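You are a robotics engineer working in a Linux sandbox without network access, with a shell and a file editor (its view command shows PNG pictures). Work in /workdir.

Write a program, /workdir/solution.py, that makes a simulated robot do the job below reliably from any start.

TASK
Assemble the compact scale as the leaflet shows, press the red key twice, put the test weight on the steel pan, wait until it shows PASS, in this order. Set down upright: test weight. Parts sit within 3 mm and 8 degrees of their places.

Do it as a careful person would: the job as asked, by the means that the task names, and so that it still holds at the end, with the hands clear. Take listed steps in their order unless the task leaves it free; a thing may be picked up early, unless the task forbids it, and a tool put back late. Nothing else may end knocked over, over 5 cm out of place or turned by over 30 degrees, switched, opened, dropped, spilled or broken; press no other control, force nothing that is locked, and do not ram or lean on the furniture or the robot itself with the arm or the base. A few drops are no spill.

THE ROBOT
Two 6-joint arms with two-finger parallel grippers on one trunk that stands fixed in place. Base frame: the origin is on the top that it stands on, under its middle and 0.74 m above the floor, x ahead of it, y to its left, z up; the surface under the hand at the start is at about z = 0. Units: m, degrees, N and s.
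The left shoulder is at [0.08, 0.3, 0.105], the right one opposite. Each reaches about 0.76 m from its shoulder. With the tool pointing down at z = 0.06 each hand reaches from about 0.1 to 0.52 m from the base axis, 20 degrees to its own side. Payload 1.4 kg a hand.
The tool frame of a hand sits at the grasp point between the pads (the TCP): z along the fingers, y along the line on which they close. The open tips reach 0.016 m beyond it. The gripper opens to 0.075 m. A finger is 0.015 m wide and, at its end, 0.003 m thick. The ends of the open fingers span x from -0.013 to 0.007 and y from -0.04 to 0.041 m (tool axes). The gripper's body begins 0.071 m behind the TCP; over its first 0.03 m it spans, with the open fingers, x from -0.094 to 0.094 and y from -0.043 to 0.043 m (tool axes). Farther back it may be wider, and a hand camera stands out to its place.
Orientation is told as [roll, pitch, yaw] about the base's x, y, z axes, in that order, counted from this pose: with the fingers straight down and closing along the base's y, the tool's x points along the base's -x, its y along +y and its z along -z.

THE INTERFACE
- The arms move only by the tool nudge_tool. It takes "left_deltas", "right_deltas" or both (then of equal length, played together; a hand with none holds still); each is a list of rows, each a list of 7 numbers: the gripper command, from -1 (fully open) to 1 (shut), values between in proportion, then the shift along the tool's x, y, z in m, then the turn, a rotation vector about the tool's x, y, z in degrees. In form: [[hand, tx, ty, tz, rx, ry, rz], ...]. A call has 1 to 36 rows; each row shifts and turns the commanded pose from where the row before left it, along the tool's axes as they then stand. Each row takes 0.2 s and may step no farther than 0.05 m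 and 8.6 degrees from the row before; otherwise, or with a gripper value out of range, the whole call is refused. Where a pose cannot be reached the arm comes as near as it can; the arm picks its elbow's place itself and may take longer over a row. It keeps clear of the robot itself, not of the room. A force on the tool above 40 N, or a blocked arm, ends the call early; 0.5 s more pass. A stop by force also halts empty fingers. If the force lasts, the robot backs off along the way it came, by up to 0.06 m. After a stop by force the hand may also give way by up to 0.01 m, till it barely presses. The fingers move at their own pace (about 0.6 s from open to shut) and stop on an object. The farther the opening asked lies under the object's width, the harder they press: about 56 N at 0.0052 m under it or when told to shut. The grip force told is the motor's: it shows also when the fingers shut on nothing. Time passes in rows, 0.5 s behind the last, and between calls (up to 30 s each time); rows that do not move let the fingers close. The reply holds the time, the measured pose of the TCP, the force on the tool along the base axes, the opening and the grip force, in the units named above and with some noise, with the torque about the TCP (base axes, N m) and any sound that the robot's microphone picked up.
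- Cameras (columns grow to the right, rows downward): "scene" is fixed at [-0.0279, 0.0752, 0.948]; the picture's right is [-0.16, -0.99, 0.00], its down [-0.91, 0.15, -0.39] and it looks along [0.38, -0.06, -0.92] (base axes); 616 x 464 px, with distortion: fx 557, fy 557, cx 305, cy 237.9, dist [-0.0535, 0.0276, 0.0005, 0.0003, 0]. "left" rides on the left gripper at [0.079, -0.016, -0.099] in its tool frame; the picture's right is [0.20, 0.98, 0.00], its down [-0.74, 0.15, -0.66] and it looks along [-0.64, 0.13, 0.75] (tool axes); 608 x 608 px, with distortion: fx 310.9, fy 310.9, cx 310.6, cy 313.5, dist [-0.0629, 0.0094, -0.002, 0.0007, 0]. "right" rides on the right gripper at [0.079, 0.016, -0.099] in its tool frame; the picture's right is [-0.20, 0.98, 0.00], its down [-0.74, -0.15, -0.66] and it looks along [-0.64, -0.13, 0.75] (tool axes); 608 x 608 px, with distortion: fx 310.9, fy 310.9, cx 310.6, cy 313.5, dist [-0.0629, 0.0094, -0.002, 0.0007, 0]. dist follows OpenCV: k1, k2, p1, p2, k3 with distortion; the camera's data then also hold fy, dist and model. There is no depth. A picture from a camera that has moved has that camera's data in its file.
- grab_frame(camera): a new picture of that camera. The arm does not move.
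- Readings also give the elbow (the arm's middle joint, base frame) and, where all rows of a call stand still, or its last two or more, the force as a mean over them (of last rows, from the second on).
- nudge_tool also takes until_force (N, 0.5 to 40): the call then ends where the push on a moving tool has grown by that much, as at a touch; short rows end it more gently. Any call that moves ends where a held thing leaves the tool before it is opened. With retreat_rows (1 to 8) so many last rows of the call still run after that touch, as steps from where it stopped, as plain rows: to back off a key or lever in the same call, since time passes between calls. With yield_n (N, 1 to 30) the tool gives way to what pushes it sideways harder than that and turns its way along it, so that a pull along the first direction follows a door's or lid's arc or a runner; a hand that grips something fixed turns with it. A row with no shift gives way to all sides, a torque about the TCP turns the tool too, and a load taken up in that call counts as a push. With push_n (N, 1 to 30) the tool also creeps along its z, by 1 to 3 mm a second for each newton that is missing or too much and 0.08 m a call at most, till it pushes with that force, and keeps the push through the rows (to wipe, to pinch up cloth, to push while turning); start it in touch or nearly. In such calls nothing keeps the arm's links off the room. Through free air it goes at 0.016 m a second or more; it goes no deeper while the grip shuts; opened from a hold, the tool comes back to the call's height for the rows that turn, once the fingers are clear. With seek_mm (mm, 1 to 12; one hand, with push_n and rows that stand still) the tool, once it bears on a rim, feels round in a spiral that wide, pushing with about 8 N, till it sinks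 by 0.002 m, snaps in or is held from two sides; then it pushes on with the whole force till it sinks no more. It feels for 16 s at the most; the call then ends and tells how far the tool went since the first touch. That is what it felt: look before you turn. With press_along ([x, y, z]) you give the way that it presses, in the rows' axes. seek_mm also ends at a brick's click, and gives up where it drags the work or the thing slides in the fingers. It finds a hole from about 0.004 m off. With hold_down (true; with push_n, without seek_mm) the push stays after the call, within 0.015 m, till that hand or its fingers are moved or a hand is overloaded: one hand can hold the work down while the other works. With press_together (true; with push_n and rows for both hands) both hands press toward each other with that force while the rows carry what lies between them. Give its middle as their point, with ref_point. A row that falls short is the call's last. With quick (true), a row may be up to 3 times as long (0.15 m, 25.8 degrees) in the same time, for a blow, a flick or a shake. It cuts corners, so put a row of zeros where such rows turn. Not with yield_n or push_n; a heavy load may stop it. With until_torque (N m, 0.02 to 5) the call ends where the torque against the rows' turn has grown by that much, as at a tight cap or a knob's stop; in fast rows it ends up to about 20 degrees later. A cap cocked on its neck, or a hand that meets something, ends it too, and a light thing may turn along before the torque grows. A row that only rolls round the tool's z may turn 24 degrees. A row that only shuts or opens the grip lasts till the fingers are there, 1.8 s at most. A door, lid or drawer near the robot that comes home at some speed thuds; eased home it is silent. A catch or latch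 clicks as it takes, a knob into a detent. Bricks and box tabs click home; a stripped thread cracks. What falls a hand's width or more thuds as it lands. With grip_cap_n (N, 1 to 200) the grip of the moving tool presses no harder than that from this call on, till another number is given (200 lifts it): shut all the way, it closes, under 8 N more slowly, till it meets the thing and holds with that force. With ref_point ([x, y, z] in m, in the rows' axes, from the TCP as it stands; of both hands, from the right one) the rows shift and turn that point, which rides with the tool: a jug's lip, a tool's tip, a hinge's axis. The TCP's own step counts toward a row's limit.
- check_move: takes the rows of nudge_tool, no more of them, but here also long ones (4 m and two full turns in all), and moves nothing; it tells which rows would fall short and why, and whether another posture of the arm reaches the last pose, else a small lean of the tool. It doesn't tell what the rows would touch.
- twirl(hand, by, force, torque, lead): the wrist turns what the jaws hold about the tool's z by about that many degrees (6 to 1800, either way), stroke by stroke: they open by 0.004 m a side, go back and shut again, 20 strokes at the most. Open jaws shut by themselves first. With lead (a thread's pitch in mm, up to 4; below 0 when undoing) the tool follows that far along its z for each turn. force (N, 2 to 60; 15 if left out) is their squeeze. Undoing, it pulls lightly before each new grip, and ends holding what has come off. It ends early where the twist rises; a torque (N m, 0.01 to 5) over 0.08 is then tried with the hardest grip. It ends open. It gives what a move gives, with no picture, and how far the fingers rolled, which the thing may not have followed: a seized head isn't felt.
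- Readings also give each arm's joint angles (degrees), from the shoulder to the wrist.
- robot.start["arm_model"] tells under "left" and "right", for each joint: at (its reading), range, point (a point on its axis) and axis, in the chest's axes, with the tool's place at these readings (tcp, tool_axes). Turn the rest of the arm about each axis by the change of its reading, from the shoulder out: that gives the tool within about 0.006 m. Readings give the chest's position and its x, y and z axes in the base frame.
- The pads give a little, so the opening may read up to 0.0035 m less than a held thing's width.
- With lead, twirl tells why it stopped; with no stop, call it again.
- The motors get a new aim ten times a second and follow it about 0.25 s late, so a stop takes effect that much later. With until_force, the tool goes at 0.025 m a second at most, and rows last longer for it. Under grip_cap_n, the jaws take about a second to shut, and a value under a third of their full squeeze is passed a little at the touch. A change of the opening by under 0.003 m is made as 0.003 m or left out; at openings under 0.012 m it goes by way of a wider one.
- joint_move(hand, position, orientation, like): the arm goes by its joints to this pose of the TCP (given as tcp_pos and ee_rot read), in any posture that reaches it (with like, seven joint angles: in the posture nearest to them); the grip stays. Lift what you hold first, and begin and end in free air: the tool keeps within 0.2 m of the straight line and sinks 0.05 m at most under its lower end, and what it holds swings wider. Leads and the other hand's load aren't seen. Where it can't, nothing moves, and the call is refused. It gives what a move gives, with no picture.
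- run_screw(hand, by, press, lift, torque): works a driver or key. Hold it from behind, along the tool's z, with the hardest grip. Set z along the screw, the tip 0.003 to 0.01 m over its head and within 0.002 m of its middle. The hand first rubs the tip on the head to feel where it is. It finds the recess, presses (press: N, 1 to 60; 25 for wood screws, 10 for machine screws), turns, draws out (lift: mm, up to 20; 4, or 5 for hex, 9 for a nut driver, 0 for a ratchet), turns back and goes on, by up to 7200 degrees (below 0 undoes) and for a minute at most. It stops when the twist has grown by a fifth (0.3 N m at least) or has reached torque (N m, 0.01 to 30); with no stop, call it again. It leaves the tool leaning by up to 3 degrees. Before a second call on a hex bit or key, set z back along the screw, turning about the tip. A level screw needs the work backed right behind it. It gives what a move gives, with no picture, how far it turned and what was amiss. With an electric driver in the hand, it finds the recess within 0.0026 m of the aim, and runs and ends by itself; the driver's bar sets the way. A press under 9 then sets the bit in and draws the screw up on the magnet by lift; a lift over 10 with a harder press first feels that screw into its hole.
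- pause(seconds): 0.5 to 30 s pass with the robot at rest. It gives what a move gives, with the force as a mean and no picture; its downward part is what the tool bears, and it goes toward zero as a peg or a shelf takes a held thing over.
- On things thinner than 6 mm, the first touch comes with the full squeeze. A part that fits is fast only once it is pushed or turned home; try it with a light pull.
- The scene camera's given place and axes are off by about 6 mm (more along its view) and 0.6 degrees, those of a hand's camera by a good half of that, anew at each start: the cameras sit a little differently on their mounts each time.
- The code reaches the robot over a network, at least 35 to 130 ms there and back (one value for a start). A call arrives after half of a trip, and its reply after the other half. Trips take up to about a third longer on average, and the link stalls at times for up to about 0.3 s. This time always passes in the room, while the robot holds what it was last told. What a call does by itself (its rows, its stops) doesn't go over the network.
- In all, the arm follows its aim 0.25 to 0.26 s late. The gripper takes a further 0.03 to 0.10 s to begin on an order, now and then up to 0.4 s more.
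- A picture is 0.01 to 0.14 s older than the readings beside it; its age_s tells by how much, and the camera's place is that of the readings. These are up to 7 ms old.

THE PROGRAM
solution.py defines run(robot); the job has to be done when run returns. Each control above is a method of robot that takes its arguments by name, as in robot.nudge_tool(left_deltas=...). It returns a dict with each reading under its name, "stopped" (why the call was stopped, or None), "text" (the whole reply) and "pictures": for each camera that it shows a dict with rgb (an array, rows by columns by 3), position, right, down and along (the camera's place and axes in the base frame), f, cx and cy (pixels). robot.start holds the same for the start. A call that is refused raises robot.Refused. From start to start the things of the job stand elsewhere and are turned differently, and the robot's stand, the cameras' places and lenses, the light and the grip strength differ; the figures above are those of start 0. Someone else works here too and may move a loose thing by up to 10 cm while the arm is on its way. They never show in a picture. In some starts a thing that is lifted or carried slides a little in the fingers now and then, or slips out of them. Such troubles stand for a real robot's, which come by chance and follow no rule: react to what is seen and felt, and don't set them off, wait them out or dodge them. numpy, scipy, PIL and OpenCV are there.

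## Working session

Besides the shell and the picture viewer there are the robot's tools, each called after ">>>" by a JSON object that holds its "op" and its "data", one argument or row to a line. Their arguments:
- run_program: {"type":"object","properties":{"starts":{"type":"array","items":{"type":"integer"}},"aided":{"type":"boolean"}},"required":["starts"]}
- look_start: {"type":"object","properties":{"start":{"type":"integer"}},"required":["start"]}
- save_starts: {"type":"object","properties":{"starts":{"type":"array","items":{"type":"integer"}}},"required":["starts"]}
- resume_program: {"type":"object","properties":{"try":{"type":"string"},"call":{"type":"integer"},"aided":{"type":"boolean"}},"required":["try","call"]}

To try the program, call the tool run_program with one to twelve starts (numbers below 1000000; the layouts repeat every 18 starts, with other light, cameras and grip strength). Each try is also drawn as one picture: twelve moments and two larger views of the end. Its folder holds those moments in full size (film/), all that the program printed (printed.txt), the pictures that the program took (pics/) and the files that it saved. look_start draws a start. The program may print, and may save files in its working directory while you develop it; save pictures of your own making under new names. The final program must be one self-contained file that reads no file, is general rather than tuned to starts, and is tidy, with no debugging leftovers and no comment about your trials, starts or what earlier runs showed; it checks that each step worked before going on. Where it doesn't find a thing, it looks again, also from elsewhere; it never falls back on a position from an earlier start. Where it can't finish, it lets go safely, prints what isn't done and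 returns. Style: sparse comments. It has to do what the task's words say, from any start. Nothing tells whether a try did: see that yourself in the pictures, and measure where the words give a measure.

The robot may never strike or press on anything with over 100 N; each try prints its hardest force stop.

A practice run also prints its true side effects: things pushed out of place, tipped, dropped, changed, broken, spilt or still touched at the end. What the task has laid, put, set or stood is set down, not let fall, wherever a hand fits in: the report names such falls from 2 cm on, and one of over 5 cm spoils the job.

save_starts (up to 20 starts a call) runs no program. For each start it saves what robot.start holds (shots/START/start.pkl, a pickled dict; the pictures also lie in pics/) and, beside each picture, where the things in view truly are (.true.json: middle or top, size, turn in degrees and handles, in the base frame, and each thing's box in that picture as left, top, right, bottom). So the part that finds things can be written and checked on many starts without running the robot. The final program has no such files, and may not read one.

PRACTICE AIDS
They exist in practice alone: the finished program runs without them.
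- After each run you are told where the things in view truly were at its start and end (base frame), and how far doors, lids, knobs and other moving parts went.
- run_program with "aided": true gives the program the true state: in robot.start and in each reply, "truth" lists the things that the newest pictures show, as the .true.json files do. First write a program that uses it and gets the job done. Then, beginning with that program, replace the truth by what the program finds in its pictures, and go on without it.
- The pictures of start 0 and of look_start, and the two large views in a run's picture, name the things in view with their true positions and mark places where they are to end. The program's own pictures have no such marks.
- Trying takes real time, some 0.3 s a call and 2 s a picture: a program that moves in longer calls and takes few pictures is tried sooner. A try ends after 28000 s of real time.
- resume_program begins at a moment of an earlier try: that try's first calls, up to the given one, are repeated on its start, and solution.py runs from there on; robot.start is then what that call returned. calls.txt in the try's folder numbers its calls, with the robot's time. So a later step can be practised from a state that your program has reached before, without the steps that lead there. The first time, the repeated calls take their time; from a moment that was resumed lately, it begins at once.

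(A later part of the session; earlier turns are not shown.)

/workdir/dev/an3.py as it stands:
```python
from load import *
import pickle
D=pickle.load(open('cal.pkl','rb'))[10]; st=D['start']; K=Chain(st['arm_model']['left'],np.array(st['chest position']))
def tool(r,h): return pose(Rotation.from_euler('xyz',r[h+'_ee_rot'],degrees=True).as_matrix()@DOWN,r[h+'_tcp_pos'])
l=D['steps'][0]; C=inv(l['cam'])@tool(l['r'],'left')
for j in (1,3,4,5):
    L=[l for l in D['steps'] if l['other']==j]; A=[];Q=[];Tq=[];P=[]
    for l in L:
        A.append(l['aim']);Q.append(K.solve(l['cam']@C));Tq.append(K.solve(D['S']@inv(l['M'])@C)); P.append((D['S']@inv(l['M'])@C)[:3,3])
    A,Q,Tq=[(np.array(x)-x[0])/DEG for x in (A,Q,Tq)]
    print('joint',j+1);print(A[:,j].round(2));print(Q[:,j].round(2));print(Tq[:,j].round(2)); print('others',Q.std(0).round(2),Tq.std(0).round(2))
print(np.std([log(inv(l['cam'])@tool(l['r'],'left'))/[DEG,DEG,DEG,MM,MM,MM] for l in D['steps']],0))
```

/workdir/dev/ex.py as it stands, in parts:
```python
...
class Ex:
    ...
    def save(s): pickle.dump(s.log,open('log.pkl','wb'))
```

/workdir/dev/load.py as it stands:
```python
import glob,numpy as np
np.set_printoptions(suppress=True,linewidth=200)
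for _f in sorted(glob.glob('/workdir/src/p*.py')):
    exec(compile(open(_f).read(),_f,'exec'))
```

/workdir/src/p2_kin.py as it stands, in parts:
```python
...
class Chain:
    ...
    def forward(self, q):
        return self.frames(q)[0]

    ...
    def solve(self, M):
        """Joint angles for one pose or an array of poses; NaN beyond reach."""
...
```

```bash
cd /workdir/dev; cat >> an3.py <<'EOF'
print('----')
for j in (4,5):
  for l in [l for l in D['steps'] if l['other']==j]:
    q=K.solve(l['cam']@C); d=log(inv(K.forward(l['aim']))@l['cam']@C)
    print(j,((q-D['steps'][0]['aim'])/DEG).round(2),(d/[DEG,DEG,DEG,MM,MM,MM]).round(1),l['r']['left_joint angles'])
EOF
python3 an3.py | sed 's/  */ /g' | sed -n '/----/,$p'
```

```text
----
4 [ 0.07 -0.11 0.59 -0.49 -0.01 -0.07] [ 0.2 0.1 0.1 0.9 -1.2 2.7] [39.4, 28.0, 0.0, 79.7, 60.5, 90.3, -10.8]
4 [-0.05 -0.13 0.56 -0.5 -0.03 -0.11] [ 0.3 0. 0.1 0.9 -0.7 2.6] [39.2, 27.9, 0.0, 79.7, 60.5, 90.2, -10.9]
4 [ 0.02 -0.16 0.6 -0.57 0.18 -0.13] [ 0.3 -0. 0.2 0.6 -1. 2.5] [39.3, 27.9, 0.0, 79.7, 60.4, 90.5, -10.9]
4 [-0.03 -0.17 0.64 -0.58 0.18 -0.14] [ 0.4 -0. 0.1 0.8 -1.1 2.6] [39.3, 27.9, 0.0, 79.8, 60.4, 90.5, -10.9]
4 [ 0.06 -0.08 0.52 -0.32 0.61 -0.14] [ 0.2 0.2 0.2 1.4 -1. 2.5] [39.4, 27.9, 0.0, 79.7, 60.6, 90.9, -10.9]
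4 [-0.01 -0.07 0.4 -0.3 0.61 -0.16] [ 0.3 0.1 0.2 0.9 -0.9 2.2] [39.3, 27.9, 0.0, 79.6, 60.6, 90.9, -10.9]
4 [-0.01 -0.07 0.4 -0.31 0.61 -0.16] [ 0.5 0.1 0.1 0.8 -1.3 2.2] [39.3, 27.9, 0.0, 79.6, 60.6, 90.9, -10.9]
4 [-0.01 -0.08 0.41 -0.31 0.61 -0.16] [ 0.3 0.1 0.1 0.8 -0.9 2.2] [39.3, 27.9, 0.0, 79.6, 60.6, 90.9, -10.9]
4 [ 0.07 -0.1 0.43 -0.32 0.61 -0.15] [ 0.2 0.1 0.2 0.8 -1. 2.1] [39.4, 27.9, 0.0, 79.6, 60.6, 90.9, -10.9]
4 [ 0.06 -0.1 0.4 -0.24 0.56 -0.15] [ 0.1 0.2 0.2 1.1 -0.6 1.9] [39.4, 27.9, 0.0, 79.6, 60.7, 90.8, -10.9]
4 [ 0.06 -0.1 0.4 -0.25 0.57 -0.15] [-0.1 0.2 0.2 1.2 -0.2 1.9] [39.4, 27.9, 0.0, 79.6, 60.7, 90.9, -10.9]
4 [ 0.1 -0.09 0.39 -0.24 0.57 -0.15] [-0.2 0.3 0.2 1.2 -0. 1.9] [39.4, 27.9, 0.0, 79.6, 60.7, 90.9, -10.9]
4 [ 0.12 -0.14 0.5 -0.49 0.43 -0.09] [-0.2 0.1 0.2 0.6 -0.1 2.2] [39.4, 27.9, 0.0, 79.7, 60.4, 90.7, -10.9]
4 [ 0.05 0.02 -0.04 0.17 0.29 -0.12] [-0.2 0.3 0.2 0.9 0.4 0.8] [39.3, 28.0, 0.0, 79.1, 61.1, 90.6, -10.9]
4 [ 0.08 0.01 -0.03 0.16 0.29 -0.1 ] [-0.4 0.4 0.2 0.9 0.7 0.7] [39.3, 28.0, 0.0, 79.1, 61.1, 90.6, -10.9]
4 [ 0. -0.06 0.2 -0.13 -0.12 -0.11] [-0.1 0.2 0.1 0.7 0.5 1.3] [39.3, 28.0, 0.0, 79.2, 60.9, 90.2, -10.9]
4 [ 0. -0.06 0.2 -0.13 -0.12 -0.11] [-0.3 0.2 0.1 0.8 0.9 1.3] [39.3, 28.0, 0.0, 79.2, 60.9, 90.2, -10.9]
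4 [ 0.06 -0.05 0.18 -0.13 -0.12 -0.09] [-0.4 0.2 0.1 0.8 0.9 1.3] [39.3, 28.0, 0.0, 79.2, 60.9, 90.2, -10.8]
4 [-0.02 -0.03 0.09 -0.06 -0.52 -0.1 ] [-0.2 0.2 0.1 0.6 0.8 1.1] [39.3, 28.0, 0.0, 79.2, 60.9, 89.8, -10.8]
4 [-0.02 -0.03 0.09 -0.06 -0.52 -0.1 ] [-0.1 0.2 0.1 0.5 0.4 1.1] [39.3, 28.0, 0.0, 79.2, 60.9, 89.8, -10.8]
4 [ 0.02 -0.04 0.1 -0.07 -0.46 -0.1 ] [ 0. 0.1 0.1 0.4 -0.2 1.1] [39.3, 28.0, 0.0, 79.2, 60.9, 89.8, -10.8]
4 [-0.03 -0.04 0.07 -0.05 -0.46 -0.1 ] [ 0.2 0.1 0.1 0.3 -0.2 1. ] [39.2, 28.0, 0.0, 79.2, 60.9, 89.8, -10.9]
4 [-0.03 -0.03 0.09 -0.07 -0.46 -0.1 ] [ 0.3 0.1 0.1 0.3 -0.7 1.2] [39.2, 28.0, 0.0, 79.2, 60.9, 89.8, -10.9]
4 [ 0.05 -0.08 0.19 -0.32 -0.2 -0.11] [ 0.2 -0.1 0.1 -0.4 -0.8 1.4] [39.3, 28.0, 0.0, 79.3, 60.6, 90.1, -10.8]
5 [ 0.05 -0.08 0.19 -0.32 -0.2 -0.11] [ 0.2 -0.1 0.3 -0.4 -0.7 1.4] [39.3, 28.0, 0.0, 79.3, 60.6, 90.1, -10.8]
5 [-0.02 -0.06 0.18 -0.32 -0.22 0.15] [ 0.2 -0.1 0.1 -0.3 -0.3 1.5] [39.3, 28.0, 0.0, 79.3, 60.6, 90.1, -10.6]
5 [-0.02 -0.06 0.17 -0.32 -0.22 0.15] [ 0.2 -0.1 0.3 -0.3 -0.2 1.5] [39.3, 28.0, 0.0, 79.3, 60.6, 90.1, -10.6]
5 [-0.02 -0.05 0.17 -0.32 -0.22 0.16] [ 0.2 -0.1 0.4 -0.3 -0.1 1.5] [39.3, 28.0, 0.0, 79.3, 60.6, 90.1, -10.6]
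5 [-0.03 -0.06 0.21 -0.33 -0.22 0.4 ] [ 0.2 -0.1 0.3 -0.2 -0.2 1.6] [39.2, 28.0, 0.0, 79.3, 60.6, 90.1, -10.4]
5 [-0.03 -0.06 0.21 -0.33 -0.22 0.4 ] [ 0.2 -0.1 0.5 -0.2 -0. 1.6] [39.2, 28.0, 0.0, 79.3, 60.6, 90.1, -10.4]
5 [-0.1 -0.08 0.21 -0.34 -0.25 0.68] [ 0.2 -0.1 0.3 -0.2 0.3 1.4] [39.2, 28.0, 0.0, 79.3, 60.6, 90.1, -10.1]
5 [-0.01 -0.04 0.21 -0.33 -0.23 0.69] [ 0.2 -0.1 0.2 -0.2 -0.5 1.7] [39.3, 28.0, 0.0, 79.4, 60.6, 90.1, -10.0]
5 [-0.01 -0.04 0.21 -0.33 -0.23 0.7 ] [ 0.2 -0.1 0. -0.2 -0.6 1.7] [39.3, 28.0, 0.0, 79.4, 60.6, 90.1, -10.0]
5 [-0.04 -0.02 0.19 -0.31 -0.25 0.63] [ 0.2 -0. -0.1 -0.1 -0.5 1.7] [39.2, 28.0, 0.0, 79.3, 60.6, 90.0, -10.1]
5 [-0.03 -0.04 0.22 -0.32 -0.25 0.64] [ 0.2 -0. -0.2 -0.1 -0.7 1.7] [39.2, 28.0, 0.0, 79.4, 60.6, 90.0, -10.1]
5 [-0.05 -0.04 0.25 -0.28 -0.26 0.21] [ 0.3 0. 0. 0.3 -0.4 1.8] [39.2, 28.0, 0.0, 79.4, 60.6, 90.0, -10.5]
5 [-0.06 -0.06 0.27 -0.28 -0.26 0.2 ] [ 0.3 0. -0.1 0.4 -0.5 1.8] [39.2, 28.0, 0.0, 79.5, 60.6, 90.0, -10.5]
5 [-0.08 -0.03 0.23 -0.26 -0.26 0.17] [ 0.3 0. -0.3 0.3 -0.4 1.8] [39.2, 28.0, 0.0, 79.4, 60.6, 90.0, -10.6]
5 [-0.05 -0.02 0.48 -0.49 -0.14 -0.05] [ 0.1 0.1 -0.2 0.8 -0.3 2.9] [39.2, 28.0, 0.0, 79.7, 60.4, 90.1, -10.8]
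5 [-0.04 -0.04 0.51 -0.5 -0.12 -0.04] [ 0.1 0.1 -0.3 0.8 -0.5 2.9] [39.2, 28.0, 0.0, 79.7, 60.4, 90.2, -10.8]
5 [-0.01 -0.06 0.53 -0.48 -0.13 -0.3 ] [ 0.2 0.1 -0.2 0.9 -0.6 2.8] [39.3, 28.0, 0.0, 79.7, 60.4, 90.2, -11.1]
5 [-0.07 -0.04 0.47 -0.45 -0.13 -0.39] [ 0.1 0.1 -0.3 0.9 -0.2 2.7] [39.2, 28.0, 0.0, 79.6, 60.5, 90.2, -11.2]
5 [-0.06 -0.04 0.49 -0.48 -0.14 -0.69] [ 0.2 0.1 -0.1 0.8 -0.2 2.8] [39.2, 28.0, 0.0, 79.7, 60.5, 90.2, -11.4]
5 [-0.04 -0.04 0.5 -0.49 -0.12 -0.66] [ 0.1 0.1 0. 0.8 -0.2 2.8] [39.3, 28.0, 0.0, 79.7, 60.5, 90.2, -11.4]
5 [-0.04 -0.04 0.5 -0.49 -0.12 -0.66] [ 0.1 0.1 0.2 0.8 -0.1 2.8] [39.3, 28.0, 0.0, 79.7, 60.5, 90.2, -11.4]
5 [-0.04 -0.05 0.5 -0.49 -0.12 -0.66] [0.1 0.1 0.3 0.8 0. 2.8] [39.3, 28.0, 0.0, 79.7, 60.5, 90.2, -11.4]
5 [-0.01 -0.05 0.33 -0.23 -0.09 -0.26] [ 0.1 0.2 0.1 0.9 -0.3 2. ] [39.3, 28.0, 0.0, 79.5, 60.7, 90.2, -11.0]
5 [ 0. -0.07 0.36 -0.25 -0.09 -0.26] [ 0.1 0.2 0.3 1. -0.3 2. ] [39.3, 28.0, 0.0, 79.5, 60.7, 90.2, -11.0]
```

```bash
cd /workdir; ls; ls dev src runs; cat src/p1_geom.py; cat src/p2_kin.py
```

```text
dev
pics
runs
shots
solution.py
src
start0
v
dev:
__pycache__
an1.py
an2.py
an3.py
ba0.pkl
cal.pkl
cam.py
crop.py
ex.py
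ex2.py
fit.py
kin.py
load.py
mont.py
scale_ba.py

runs:
002_start0
003_start6
004_start1
005_start1
006_start2
007_start10
007_start15
007_start8

src:
p1_geom.py
p2_kin.py
import itertools

import cv2
import numpy as np
from scipy.spatial.transform import Rotation

MM = 1e-3
DEG = np.pi / 180
X, Y, Z = np.eye(3)
DOWN = np.diag([-1.0, 1.0, -1.0])
SIDES = ("left", "right")


class Failed(Exception):
    """A step did not work."""


# ---------------------------------------------------------------- geometry

def rot(vector):
    return cv2.Rodrigues(np.asarray(vector, float))[0]


def rotvec(R):
    return Rotation.from_matrix(R).as_rotvec()


def pose(R=np.eye(3), t=(0, 0, 0)):
    M = np.eye(4)
    M[:3, :3], M[:3, 3] = R, t
    return M


def shift(t):
    return pose(t=t)


def turn(vector):
    return pose(rot(vector))


def inv(M):
    return pose(M[:3, :3].T, -M[:3, :3].T @ M[:3, 3])


def move(M, points):
    return np.asarray(points) @ M[:3, :3].T + M[:3, 3]


def exp(d):
    return pose(rot(d[:3]), d[3:])


def log(M):
    return np.r_[rotvec(M[:3, :3]), M[:3, 3]]


def unit(v):
    return v / (np.linalg.norm(v, axis=-1, keepdims=True) + 1e-12)


def norm(v):
    return np.linalg.norm(v, axis=-1)


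def wrap(angle):
    return (angle + np.pi) % (2 * np.pi) - np.pi


def aligning(a, b):
    """The smallest rotation that takes direction a to direction b."""
    axis = np.cross(a, b)
    return rot(unit(axis) * np.arctan2(norm(axis), a @ b))


def rectangle(x, y, a, b, r=0.0):
    signs = [(1, 1), (-1, 1), (-1, -1), (1, -1)]
    arc = np.linspace(0, np.pi / 2, 5 if r else 1)
    return np.array([[x + sx * (a - r) + r * np.cos(t + k * np.pi / 2),
                      y + sy * (b - r) + r * np.sin(t + k * np.pi / 2)]
                     for k, (sx, sy) in enumerate(signs) for t in arc])


def circle(r, n=36):
    t = np.arange(n) * 2 * np.pi / n
    return r * np.c_[np.cos(t), np.sin(t)]


def solid(outline, *heights):
    """Corners in metres of a prism that is given in millimetres."""
    return np.vstack([np.c_[outline, np.full(len(outline), z)] for z in heights]) * MM


# ---------------------------------------------------------------- kinematics

class Chain:
    """Closed-form kinematics of one arm. Joint angles are in radians."""

    def __init__(self, model, chest):
        used = [0, 1, 3, 4, 5, 6]
        self.low, self.high = np.array(model["range"])[used].T * DEG
        self.home = np.array(model["at"])[used] * DEG
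        self.points = np.array(model["point"])[used] + chest
        self.axes = unit(np.array(model["axis"])[used])
        self.tool = pose(Rotation.from_matrix(np.array(model["tool_axes"]).T).as_matrix(), model["tcp"] + chest)
        straight = self.home * [0, 1, 1, 1, 0, 0] + [0, 0, 0, 0, np.pi / 2, 0]
        self.tool, self.points, self.axes = self.frames(straight)
        self.home = straight
        self.signs = np.sign([self.axes[0, 2], self.axes[4, 0], self.axes[5, 2]])
        wrist = self.points[5] + self.axes[5] * ((self.points[4] - self.points[5]) @ self.axes[5])
        self.wrist = move(inv(self.tool), wrist)
        flat = (np.vstack([self.points[:4], wrist]) @ [1, 0, 1j])
        self.shoulder = flat[1] - flat[0].real
        self.links = np.diff(flat[1:])
        self.pitch = np.arctan2(-self.tool[0, 2], -self.tool[2, 2])

    def frames(self, q):
        M, points, axes = np.eye(4), [], []
        for point, axis, angle in zip(self.points, self.axes, q - self.home):
            points.append(move(M, point))
            axes.append(M[:3, :3] @ axis)
            R = rot(axis * angle)
            M = M @ pose(R, point - R @ point)
        return M @ self.tool, np.array(points), np.array(axes)

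    def forward(self, q):
        return self.frames(q)[0]

    def jacobian(self, q):
        """Turn and shift of the tool in base axes for each joint."""
        M, points, axes = self.frames(q)
        return np.vstack([axes.T, np.cross(axes, M[:3, 3] - points).T])

    def solve(self, M):
        """Joint angles for one pose or an array of poses; NaN beyond reach."""
        R = M[..., :3, :3]
        wrist = M[..., :3, 3] + R @ self.wrist
        ground = (wrist - self.points[0]) @ [1, 1j, 0]
        heading = np.angle(ground)
        level = (R[..., 0, :] + 1j * R[..., 1, :]) * np.exp(-1j * heading)[..., None]
        pitch = np.arctan2(-level[..., 2].real, -R[..., 2, 2])
        side = np.arcsin(np.clip(level[..., 2].imag, -1, 1))
        ahead = level.real * np.cos(pitch)[..., None] - R[..., 2, :] * np.sin(pitch)[..., None]
        roll = np.arctan2(-ahead[..., 1], -ahead[..., 0])
        total = pitch - self.pitch
        upper, fore, last = self.links
        reach = np.abs(ground) + 1j * wrist[..., 2] - self.shoulder - last * np.exp(-1j * total)
        cosine = (np.abs(reach) ** 2 - abs(upper) ** 2 - abs(fore) ** 2) / (2 * abs(upper) * abs(fore))
        bend = np.arccos(np.where(np.abs(cosine) < 1, cosine, np.nan))
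        second = bend + np.angle(fore / upper)
        first = np.angle((upper + fore * np.exp(-1j * second)) * np.conj(reach))
        change = [heading * self.signs[0], first, second, total - first - second,
                  side * self.signs[1], roll * self.signs[2]]
        return self.home + np.stack(change, -1)

    def margin(self, q):
        """Distance to the nearest joint limit."""
        return np.nan_to_num(np.minimum(q - self.low, self.high - q).min(-1), nan=-1.0)
```

```bash
cd /workdir; cat dev/ex2.py; cat dev/cam.py; cat dev/fit.py; cat dev/scale_ba.py; cat dev/load.py
```

```text
from load import *
import pickle
class A:
    def __init__(s,robot,h,log):
        st=pickle.load(open('/workdir/shots/0/start.pkl','rb'))
        st=robot.start if 'arm_model' in robot.start else st
        s.robot=robot;s.h=h;s.K=Chain(st['arm_model'][h],np.array(st['chest position']));s.read(robot.start);s.aim=s.q.copy();s.g=-1;s.log=log
    def read(s,r):
        s.r=r;h=s.h;s.tool=pose(Rotation.from_euler('xyz',r[h+'_ee_rot'],degrees=True).as_matrix()@DOWN,r[h+'_tcp_pos']);s.q=s.K.solve(s.tool)
    def rows(s,way):
        rows=[];q=s.aim;M=s.K.forward(q)
        for w in way:
            d=log(inv(M)@s.K.forward(w)); n=int(max(norm(d[3:])/0.03,norm(d[:3])/(6*DEG),np.abs(w-q).max()/(6*DEG)))+1
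            for i in range(1,n+1):
                N=s.K.forward(q+(w-q)*i/n); d=log(inv(M)@N); rows.append([float(x) for x in(s.g,*d[3:],*(d[:3]/DEG))]); M=N
            q=w
        return rows
    def follow(s,way,check=False,**kw):
        rows=s.rows(way)
        if check:
            t=s.robot.check_move(**{s.h+'_deltas':rows[:36]})['text']
            if 'short' in t and 'would fall' in t: print('SKIP',t[:150]); return False
        for i in range(0,len(rows),36):
            r=s.robot.nudge_tool(**{s.h+'_deltas':rows[i:i+36]},**kw); s.read(r)
            for k in r:
                if 'reach' in k or 'sound' in k: print('!!',k,r[k])
            if r['stopped']: print('!!',r['stopped'])
        s.aim=way[-1].copy(); return True
    def ori(s,p,yaw,tilt,az=None):
        az=np.arctan2(p[1]-s.K.points[0][1],p[0]-0.06) if az is None else az*DEG
        return pose(rot(tilt*DEG*np.array([np.sin(az),-np.cos(az),0]))@rot(yaw*DEG*Z)@DOWN,p)
    def go(s,p,yaw,tilt,az=None,snap=False):
        q=s.K.solve(s.ori(np.array(p,float),yaw,tilt,az))
        if s.K.margin(q)<2*DEG: print('UNREACH',p,yaw,tilt); return False
        ok=s.follow([q,q],check=True)
        if ok and snap: s.snap()
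        return ok
    def grip(s,g):
        s.g=g; s.follow([s.aim])
    def snap(s,other=None):
        r=s.robot.grab_frame(camera=s.h); s.log.append(dict(h=s.h,pic=r['pictures'][s.h],r={k:v for k,v in s.r.items() if k!='pictures'},truth=r.get('truth'),aim=s.aim.copy(),q=s.q.copy(),other=other))
    def err(s,q=None):
        q=s.aim if q is None else q; M=s.K.forward(q)
        return f"dq {((s.q-q)/DEG).round(2)} dp {((s.tool[:3,3]-M[:3,3])/MM).round(1)}"
import numpy as np, cv2
from kin import rod, unrod
def T(R=np.eye(3),t=(0,0,0)):
    M=np.eye(4);M[:3,:3]=R;M[:3,3]=t;return M
def inv(M): return T(M[:3,:3].T,-M[:3,:3].T@M[:3,3])
def ap(M,P): return np.asarray(P)@M[:3,:3].T+M[:3,3]
class View:
    def __init__(s,pic):
        s.rgb=pic['rgb']; s.f=np.array([pic['f'],pic['fy']]); s.c=np.array([pic['cx'],pic['cy']]); s.d=np.array(pic['dist'],float)
        R=np.array([pic['right'],pic['down'],pic['along']]).T; U,_,V=np.linalg.svd(R)
        s.pose=T(U@V,pic['position'])
    def proj(s,P):
        z=np.maximum(P[...,2],1e-3);x=P[...,0]/z;y=P[...,1]/z;r=x*x+y*y;k1,k2,p1,p2,k3=s.d
        g=1+r*(k1+r*(k2+r*k3))
        return np.stack([x*g+2*p1*x*y+p2*(r+2*x*x),y*g+p1*(r+2*y*y)+2*p2*x*y],-1)*s.f+s.c
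    def rays(s,uv):
        K=np.array([[s.f[0],0,s.c[0]],[0,s.f[1],s.c[1]],[0,0,1]])
        xy=cv2.undistortPointsIter(np.asarray(uv,float).reshape(-1,1,2),K,s.d,None,None,(3,20,1e-8))[:,0]
        return np.c_[xy,np.ones(len(xy))]
    def rect(s,pose,x0,x1,y0,y1,z,res):
        X,Y=np.meshgrid(np.arange(x1,x0,-res),np.arange(y1,y0,-res),indexing='ij')
        uv=s.proj(ap(inv(pose),np.stack([X,Y,np.full_like(X,z)],-1))).astype(np.float32)
        return cv2.remap(s.rgb,uv[...,0],uv[...,1],cv2.INTER_CUBIC)
import numpy as np, cv2
from cam import *
LUMA=np.array([.33,.34,.33]); BLUE=np.array([-1,0,1.])*.7; RED=np.array([1,-.5,-.5])*.7; 
def rrect(cx,cy,a,b,r=0,n=5):
    if r<=0: return np.array([[cx+a,cy+b],[cx-a,cy+b],[cx-a,cy-b],[cx+a,cy-b]])
    out=[]
    for k,(sx,sy) in enumerate([(1,1),(-1,1),(-1,-1),(1,-1)]):
        t=np.linspace(0,np.pi/2,n)+k*np.pi/2
        out.append(np.c_[cx+sx*(a-r)+r*np.cos(t),cy+sy*(b-r)+r*np.sin(t)])
    return np.vstack(out)
def at(p,z): return np.c_[p,np.full(len(p),z)]
def prism(p,z0,z1): return np.vstack([at(p,z0),at(p,z1)])
def circle(cx,cy,r,n=32):
    t=np.arange(n)*2*np.pi/n; return np.c_[cx+r*np.cos(t),cy+r*np.sin(t)]
def expm(d): return T(rod(d[:3]),d[3:])
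def logm(M): return np.r_[unrod(M[:3,:3]),M[:3,3]]
def outline(v,M,V,step=3.0):
    """samples on the outline of convex solid: (i,j,t) barycentric, uv, normal"""
    Pc=ap(M,V)
    if Pc[:,2].min()<0.01:
        Pc=Pc.copy(); Pc[:,2]=np.maximum(Pc[:,2],0.01)
    xy=Pc[:,:2]/Pc[:,2:]
    i=cv2.convexHull(xy.astype(np.float32)*300,returnPoints=False)[:,0]; j=np.roll(i,-1)
    L=np.linalg.norm(xy[j]-xy[i],axis=1)*v.f[0]; c=np.r_[0,np.cumsum(L)]
    s=np.arange(step/2,c[-1],step); k=np.searchsorted(c,s,side='right')-1; t=(s-c[k])/L[k]
    i,j=i[k],j[k]; t=t*Pc[i,2]/(t*Pc[i,2]+(1-t)*Pc[j,2])
    P=Pc[i]+(Pc[j]-Pc[i])*t[:,None]; uv=v.proj(P); d=v.proj(P+(Pc[j]-Pc[i])*1e-3)-uv
    n=np.c_[d[:,1],-d[:,0]]; n/=np.linalg.norm(n,axis=1)[:,None]+1e-12
    ok=(np.abs(P[:,:2]/P[:,2:]).max(1)<1.3)&(uv.min(1)>3)&(uv[:,0]<v.rgb.shape[1]-4)&(uv[:,1]<v.rgb.shape[0]-4)
    return i[ok],j[ok],t[ok],uv[ok],n[ok]
def search(img,uv,n,w,R,sig=None):
    s=np.arange(-R-2,R+2.01,0.5); tg=np.c_[-n[:,1],n[:,0]]
    pr=0
    for o in (-1,0,1):
        q=(uv[:,None]+s[None,:,None]*n[:,None]+o*tg[:,None]).astype(np.float32)
        pr=pr+cv2.remap(img,q[...,0],q[...,1],cv2.INTER_LINEAR,borderMode=cv2.BORDER_REPLICATE)/3
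    pr=np.einsum('nsc,nc->ns',pr,w)
    g=(pr[:,:-4]+pr[:,1:-3]-pr[:,3:-1]-pr[:,4:])/2; s=s[2:-2]
    pk=(g[:,1:-1]>=g[:,:-2])&(g[:,1:-1]>g[:,2:])
    sc=np.where(pk,np.sqrt(np.maximum(g[:,1:-1],0))*np.exp(-0.5*(s[1:-1]/(sig or R))**2),0); k=sc.argmax(1)+1; r=np.arange(len(k))
    a,b,c=g[r,k-1],g[r,k],g[r,k+1]
    off=s[k]+0.25*np.clip((a-c)/np.minimum(a-2*b+c,-1e-6),-1,1)
    return off,np.where(sc.max(1)>0,b,0)
def jac(v,M,P,n):
    Pc=ap(M,P); z=Pc[:,2]; u0=v.proj(Pc); G=np.stack([((v.proj(Pc+e*1e-5)-u0)*n).sum(1)/1e-5 for e in np.eye(3)],1)@M[:3,:3]
    return np.c_[np.cross(P,G),G],G
from fit import *
import pickle,sys,json
from PIL import Image
from scipy.optimize import least_squares
par=dict(dx=0.,da=97.,db=53.,dr=6.,zd=30.,i1=59.,i2=82.,iw=5.3,iy0=14.,iy1=-4.,iy2=-13.,lx=-71.5,ly=17.,la=15.,lb=30.,lia=12.,lib=27.,lz=30.3,rx=-63.,ry=-34.,ka=8.,kb=13.,kr=3.,kz=34.,gx=-86.,
 sx=-3.,sa=35.,sb=24.,ss=2.5,sz=35.,wx=70.5,wa=22.,wy=27.,wt=1.2,wz=44.,lo=30.)
def model(p):
    g=type('o',(),p); m=[]
    m.append((at(rrect(g.dx,0,g.da,g.db,g.dr),g.zd),LUMA))
    for x in (g.i1,g.i2):
        m.append((at(rrect(x,(g.iy0+g.iy1)/2,g.iw,(g.iy0-g.iy1)/2),g.lo),BLUE))
        m.append((at(rrect(x,(g.iy2+g.iy1)/2,g.iw,(g.iy1-g.iy2)/2),g.lo),-BLUE))
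    m.append((prism(rrect(g.lx,g.ly,g.la,g.lb,1.5),g.zd,g.lz),-LUMA))
    m.append((at(rrect(g.lx,g.ly,g.lia,g.lib),g.lz),LUMA+np.array([.3,.3,-.6])))
    m.append((prism(rrect(g.rx,g.ry,g.ka,g.kb,g.kr),g.zd+.5,g.kz),RED))
    m.append((prism(rrect(g.gx,g.ry,g.ka,g.kb,g.kr),g.zd+.5,g.kz),-LUMA))
    for a in(-1,1):
        for b in (-1,1): m.append((np.vstack([prism(rrect(g.sx+a*g.sa,b*g.sb,g.ss,g.ss),g.zd,g.sz-1),at(rrect(g.sx+a*g.sa,b*g.sb,g.ss-1,g.ss-1),g.sz)]),-LUMA))
    for b in(-1,1): m.append((prism(rrect(g.wx,b*g.wy,g.wa,g.wt),g.zd,g.wz),-LUMA))
    return [(V/1000,w) for V,w in m]
def fingermask(h):
    m=np.zeros((608,608),np.uint8)
    if h=='left': P=[[(218,248),(35,400),(100,480),(60,608),(500,608),(545,480),(395,275),(368,440),(300,440),(290,478),(188,468),(228,255)]]
    else: P=[[(222,280),(80,470),(130,608),(540,608),(520,480),(565,400),(385,248),(378,262),(428,468),(322,478),(310,435),(250,435),(240,295)]]
    cv2.fillPoly(m,np.array(P),1); return cv2.dilate(m,np.ones((9,9)))
def samples(v,M,m,mask):
    out=[]
    for k,(V,w) in enumerate(m):
        i,j,t,uv,n=outline(v,M,V); ok=mask[uv[:,1].astype(int),uv[:,0].astype(int)]==0
        out.append((np.full(ok.sum(),k),i[ok],j[ok],t[ok],uv[ok],n[ok],np.tile(w,(ok.sum(),1))))
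    return [np.concatenate(a) for a in zip(*out)]
def pts(m,k,i,j,t):
    o=np.r_[0,np.cumsum([len(V) for V,_ in m])]; A=np.vstack([V for V,_ in m]); return A[o[k]+i]*(1-t[:,None])+A[o[k]+j]*t[:,None]
def coarse(v,M,m,mask):
    img=cv2.GaussianBlur(v.rgb.astype(np.float32),(0,0),3); gx=cv2.Sobel(img,-1,1,0)/8; gy=cv2.Sobel(img,-1,0,1)/8
    best=(-1e9,)
    for yaw in (-6,-3,0,3,6):
      for dz in (-0.006,0,0.006):
        M1=M@T(rod([0,0,np.radians(yaw)]),[0,0,dz]); k,i,j,t,uv,n,w=[a[::3] for a in samples(v,M1,m,mask)]
        D=np.stack(np.meshgrid(np.arange(-45,46,3),np.arange(-45,46,3)),-1).reshape(-1,2)
        q=np.clip((uv[None]+D[:,None]).round().astype(int),0,607)
        g=-((gx[q[...,1],q[...,0]]*w).sum(-1)*n[:,0]+(gy[q[...,1],q[...,0]]*w).sum(-1)*n[:,1])
        sc=np.clip(g,-4,4).mean(1); b=sc.argmax()
        if sc[b]>best[0]: best=(sc[b],M1,D[b],pts(m,k,i,j,t),n)
    _,M1,d,P,n=best; J,_=jac(v,M1,P,n)
    return M1@expm(np.linalg.solve(J.T@J+np.diag([1/.05**2]*3+[1/.01**2]*3)*10,J.T@(n@d)))
def refine(v,M,m,mask,Rs=(10,10,8,6,6,4,4,3,3)):
    img=v.rgb.astype(np.float32)
    for R in Rs:
        k,i,j,t,uv,n,w=samples(v,M,m,mask); off,g=search(img,uv,n,w,R); J,_=jac(v,M,pts(m,k,i,j,t),n); d=np.zeros(6)
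        for _ in range(4):
            W=np.clip(g/20,0,1)/(1+((off-J@d)/(R/4))**2)
            d=np.linalg.solve((J.T*W)@J+np.diag([1/.02**2]*3+[1/.005**2]*3),(J.T*W)@off)
        M=M@expm(d)
    return M
def draw(v,uv,S=2,col=(255,0,255),im=None):
    if im is None: im=cv2.resize(v.rgb,None,fx=S,fy=S,interpolation=cv2.INTER_CUBIC)
    for u in uv: cv2.circle(im,tuple(((u+.5)*S*16-8).round().astype(int)),10,col,-1,cv2.LINE_AA,4)
    return im
if __name__=='__main__':
    L=pickle.load(open('../runs/003_start6/log.pkl','rb')); L=[L[k] for k in (0,1,2,3,4,5,6,7,8,13,14,15,16)]
    S=T(t=[0.318,0.002,0]); Vs=[View(l[1]) for l in L]; masks=[fingermask(l[0]) for l in L]; m=model(par)
    Ms=[refine(v,coarse(v,inv(v.pose)@S,m,mk),m,mk) for v,mk in zip(Vs,masks)]
    names=[k for k in par if k not in('dx','zd','rx')]
    for it,R in enumerate((5,5,4,4,3,3,2,2,2)):
        m=model(par); dm=[model({**par,k:par[k]+0.01}) for k in names]; A=[];b=[];Wt=[]
        for a,(v,M,mk) in enumerate(zip(Vs,Ms,masks)):
            k,i,j,t,uv,n,w=samples(v,M,m,mk); off,g=search(v.rgb.astype(np.float32),uv,n,w,R); P=pts(m,k,i,j,t); J,G=jac(v,M,P,n)
            Jf=np.zeros((len(P),6*len(Vs)+len(names))); Jf[:,6*a:6*a+6]=J
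            for c,d in enumerate(dm): Jf[:,6*len(Vs)+c]=((pts(d,k,i,j,t)-P)*G).sum(1)/0.01
            A.append(Jf);b.append(off);Wt.append(np.clip(g/20,0,1))
        A=np.vstack(A);b=np.concatenate(b);Wt=np.concatenate(Wt);d=np.zeros(A.shape[1])
        for _ in range(5):
            W=Wt/(1+((b-A@d)/(R/5))**2); d=np.linalg.solve((A.T*W)@A+np.diag([100]*(6*len(Vs))+[.3]*len(names)),(A.T*W)@b)
        Ms=[M@expm(d[6*a:6*a+6]) for a,M in enumerate(Ms)]
        for c,k in enumerate(names): par[k]+=d[6*len(Vs)+c]
        print(it,np.median(np.abs(b-A@d)))
    print({k:round(float(v),2) for k,v in par.items()})
    for l,v,M in zip(L,Vs,Ms):
        E=S@inv(M)@inv(v.pose); print(l[0],(((S@inv(M))[:3,3]-v.pose[:3,3])*1e3).round(1),np.degrees(unrod(E[:3,:3])).round(2))
    pickle.dump((par,L,Ms),open('ba0.pkl','wb'))
    m=model(par); ims=[draw(v,samples(v,M,m,mk)[4])[:760,150:1050] for v,M,mk in zip(Vs,Ms,masks)]
    Image.fromarray(np.vstack([np.hstack([ims[2],ims[4]]),np.hstack([ims[6],ims[10]])])).save('../v/a.png')
import glob,numpy as np
np.set_printoptions(suppress=True,linewidth=200)
for _f in sorted(glob.glob('/workdir/src/p*.py')):
    exec(compile(open(_f).read(),_f,'exec'))
```

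```bash
cd /workdir; cat dev/an2.py; cat dev/an3.py; cat solution.py; cat dev/mont.py dev/crop.py; ls runs/007_start10 runs/007_start10/pics | head -30
```

```text
from scale_ba import *
np.set_printoptions(suppress=True,linewidth=200)
par=pickle.load(open('ba0.pkl','rb'))[0]; m=model(par); out={}
for s in (10,8,15):
    D=pickle.load(open(f'../runs/007_start{s}/log.pkl','rb')); S=T(t=[D['S'][0],D['S'][1],0]); res={}
    for key in ('cal_l','cal','steps'):
        E={}
        for l in D.get(key,[]):
            h=l['h'];v=View(l['pic']);mk=fingermask(h)
            M=coarse(v,inv(v.pose@E.get(h,np.eye(4)))@S,m,mk) if key!='steps' or h not in E else inv(v.pose@E[h])@S
            M=refine(v,M,m,mk); E[h]=inv(v.pose)@S@inv(M)
            k,i,j,t,uv,n,w=samples(v,M,m,mk); off,g=search(v.rgb.astype(np.float32),uv,n,w,3); ok=(np.abs(off)<.6)&(g>6)
            J,_=jac(v,M,pts(m,k,i,j,t)[ok],n[ok])
            res.setdefault('steps' if key=='steps' else 'cal',[]).append(dict(h=h,M=M,cam=v.pose,q=l['q'],aim=l['aim'],r=l['r'],info=J.T@J,good=ok.mean(),n=ok.sum(),other=l['other']))
    print(s,[round(x['good'],2) for x in res['cal']])
    res['S']=S; res['start']=D['start']; out[s]=res
pickle.dump(out,open('cal.pkl','wb'))
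from load import *
import pickle
D=pickle.load(open('cal.pkl','rb'))[10]; st=D['start']; K=Chain(st['arm_model']['left'],np.array(st['chest position']))
def tool(r,h): return pose(Rotation.from_euler('xyz',r[h+'_ee_rot'],degrees=True).as_matrix()@DOWN,r[h+'_tcp_pos'])
l=D['steps'][0]; C=inv(l['cam'])@tool(l['r'],'left')
for j in (1,3,4,5):
    L=[l for l in D['steps'] if l['other']==j]; A=[];Q=[];Tq=[];P=[]
    for l in L:
        A.append(l['aim']);Q.append(K.solve(l['cam']@C));Tq.append(K.solve(D['S']@inv(l['M'])@C)); P.append((D['S']@inv(l['M'])@C)[:3,3])
    A,Q,Tq=[(np.array(x)-x[0])/DEG for x in (A,Q,Tq)]
    print('joint',j+1);print(A[:,j].round(2));print(Q[:,j].round(2));print(Tq[:,j].round(2)); print('others',Q.std(0).round(2),Tq.std(0).round(2))
print(np.std([log(inv(l['cam'])@tool(l['r'],'left'))/[DEG,DEG,DEG,MM,MM,MM] for l in D['steps']],0))
print('----')
for j in (4,5):
  for l in [l for l in D['steps'] if l['other']==j]:
    q=K.solve(l['cam']@C); d=log(inv(K.forward(l['aim']))@l['cam']@C)
    print(j,((q-D['steps'][0]['aim'])/DEG).round(2),(d/[DEG,DEG,DEG,MM,MM,MM]).round(1),l['r']['left_joint angles'])
import sys; sys.path.insert(0,'/workdir/dev')
from ex2 import *
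def run(robot):
    tr={t['name']:np.array(t['centre']) for t in robot.start['truth'] if 'centre' in t}
    S=tr['compact scale']; rng=np.random.default_rng(1)
    L=[]; a=A(robot,'left',L); b=A(robot,'right',L); out={'S':S,'start':robot.start}
    first=abs(S[1]-0.052)<0.005
    for arm,sg in ((a,1),(b,-1)):
        arm.go([0.36,sg*0.25,0.13],0,12)
        n=0
        while n<22:
            yaw=rng.uniform(-150,70)*sg; tilt=rng.uniform(0,30); az=-sg*40+rng.uniform(-70,70)
            p=np.array([S[0]+rng.uniform(-.06,.06)+.02*np.cos(yaw*DEG),S[1]+rng.uniform(-.04,.04)+.02*np.sin(yaw*DEG),rng.uniform(.095,.15)])
            M=arm.ori(p,yaw,tilt,az)
            if arm.K.margin(arm.K.solve(M))<4*DEG or (M[:3,:3]@[.64,0,-.75])[2]<0.6: continue
            n+=arm.go(p,yaw,tilt,az,snap=True)
        if first and sg==1:
            out['cal_l']=L[:]; L.clear()
            arm.go([S[0]+.01,S[1],0.1],-50,12); arm.go([S[0]+.01,S[1],0.08],-50,12); q0=arm.aim.copy()
            for j in (1,3,4,5):
                q=q0.copy()
                for s,n in ((1,7),(-1,12),(1,5)):
                    for i in range(n):
                        q=q.copy(); q[j]+=s*0.15*DEG; arm.follow([q,q]); arm.snap(j)
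            out['steps']=L[:]; L.clear()
        arm.go([0.33,sg*0.3,0.14],0,15)
    out['cal']=L[:]; L.clear()
    if first:
        b.go([0.30,-0.2,0.14],90,45,90); b.go([0.30,-0.06,0.13],90,45,90)
        for yaw in (0,-45,-90,-135,45):
            if a.go([0.30,0.02,0.11],yaw,0,snap=True): b.snap(a.tool)
        a.go([0.33,0.3,0.14],0,15); b.go([0.33,-0.3,0.14],0,15)
        out['fingers']=L[:]; L.clear()
    for name in ('battery cover','bubble level','pan support','test weight'):
        c=tr[name]; arm=a if c[1]>0.05 else b
        az=np.degrees(np.arctan2(c[1]-arm.K.points[0][1],c[0]-0.06)); r=np.hypot(c[1]-arm.K.points[0][1],c[0]-0.06); tilt=0 if r<0.36 else 15
        arm.go([c[0],c[1],0.135],az,tilt+10)
        for dy in (-80,0,80):
            t=np.radians(az+dy); arm.go([c[0]+0.02*np.cos(t),c[1]+0.02*np.sin(t),c[2]*2+0.028],az+dy,tilt,snap=True); L[-1]['other']=name
        arm.go([c[0],c[1],0.135],az,tilt+10)
    out['parts']=L
    pickle.dump(out,open('log.pkl','wb'))
import sys
from PIL import Image, ImageDraw
import os
out=sys.argv[1]; cols=int(sys.argv[2]); sc=float(sys.argv[3]); fs=sys.argv[4:]
ims=[Image.open(f).convert('RGB') for f in fs]
w=int(max(i.width for i in ims)*sc); h=int(max(i.height for i in ims)*sc)
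W=Image.new('RGB',(w*cols,h*((len(ims)+cols-1)//cols)))
for j,i in enumerate(ims):
    i=i.resize((int(i.width*sc),int(i.height*sc)),Image.LANCZOS); ImageDraw.Draw(i).text((3,3),os.path.basename(fs[j]),fill=(255,255,0))
    W.paste(i,((j%cols)*w,(j//cols)*h))
W.save(out)
import sys
from PIL import Image, ImageDraw
import os
# crop.py out cols size file:cx,cy,half ...
out=sys.argv[1]; cols=int(sys.argv[2]); S=int(sys.argv[3]); fs=sys.argv[4:]
W=Image.new('RGB',(S*cols,S*((len(fs)+cols-1)//cols)))
for j,a in enumerate(fs):
    f,b=a.split(':'); v=b.split(','); x,y,h=map(int,v[:3])
    i=Image.open(f).convert('RGB').crop((x-h,y-h,x+h,y+h))
    if len(v)>3: g=float(v[3]); i=i.point(lambda t:int(255*(t/255)**g))
    i=i.resize((S,S),Image.BICUBIC); ImageDraw.Draw(i).text((3,3),os.path.basename(a),fill=(255,255,0))
    W.paste(i,((j%cols)*S,(j//cols)*S))
W.save(out)
runs/007_start10:
calls.txt
film
film.png
log.pkl
pics
printed.txt
solution.py

runs/007_start10/pics:
000_left.json
000_left.png
000_right.json
000_right.png
000_scene.json
000_scene.png
005_left.json
005_left.png
009_left.json
009_left.png
013_left.json
013_left.png
017_left.json
017_left.png
020_left.json
020_left.png
023_left.json
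023_left.png
027_left.json
027_left.png
```

View /workdir/start0/pics/000_scene.png

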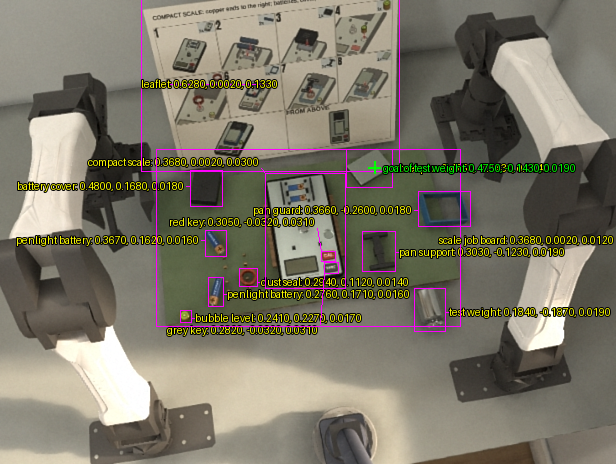

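```bash
cd /workdir/dev; cat > an4.py <<'E'
import pickle,numpy as np
from PIL import Image
for name in ('battery cover','bubble level','pan support','test weight'):
    rows=[]
    for s in (10,8,15):
        D=pickle.load(open(f'../runs/007_start{s}/log.pkl','rb'))
        L=[l for l in D['parts'] if l['other']==name]
        ims=[np.array(Image.fromarray(l['pic']['rgb'][60:380,130:490]).resize((612,544),Image.BICUBIC)) for l in L]
        while len(ims)<3: ims.append(np.zeros((544,612,3),np.uint8))
        rows.append(np.hstack(ims[:3]))
    a=np.vstack(rows); a=(255*(a/255)**0.7).astype(np.uint8)
    Image.fromarray(a).save('../v/p_'+name.split()[1]+'.png')
E
python an4.py
```

```text
(no output)
```

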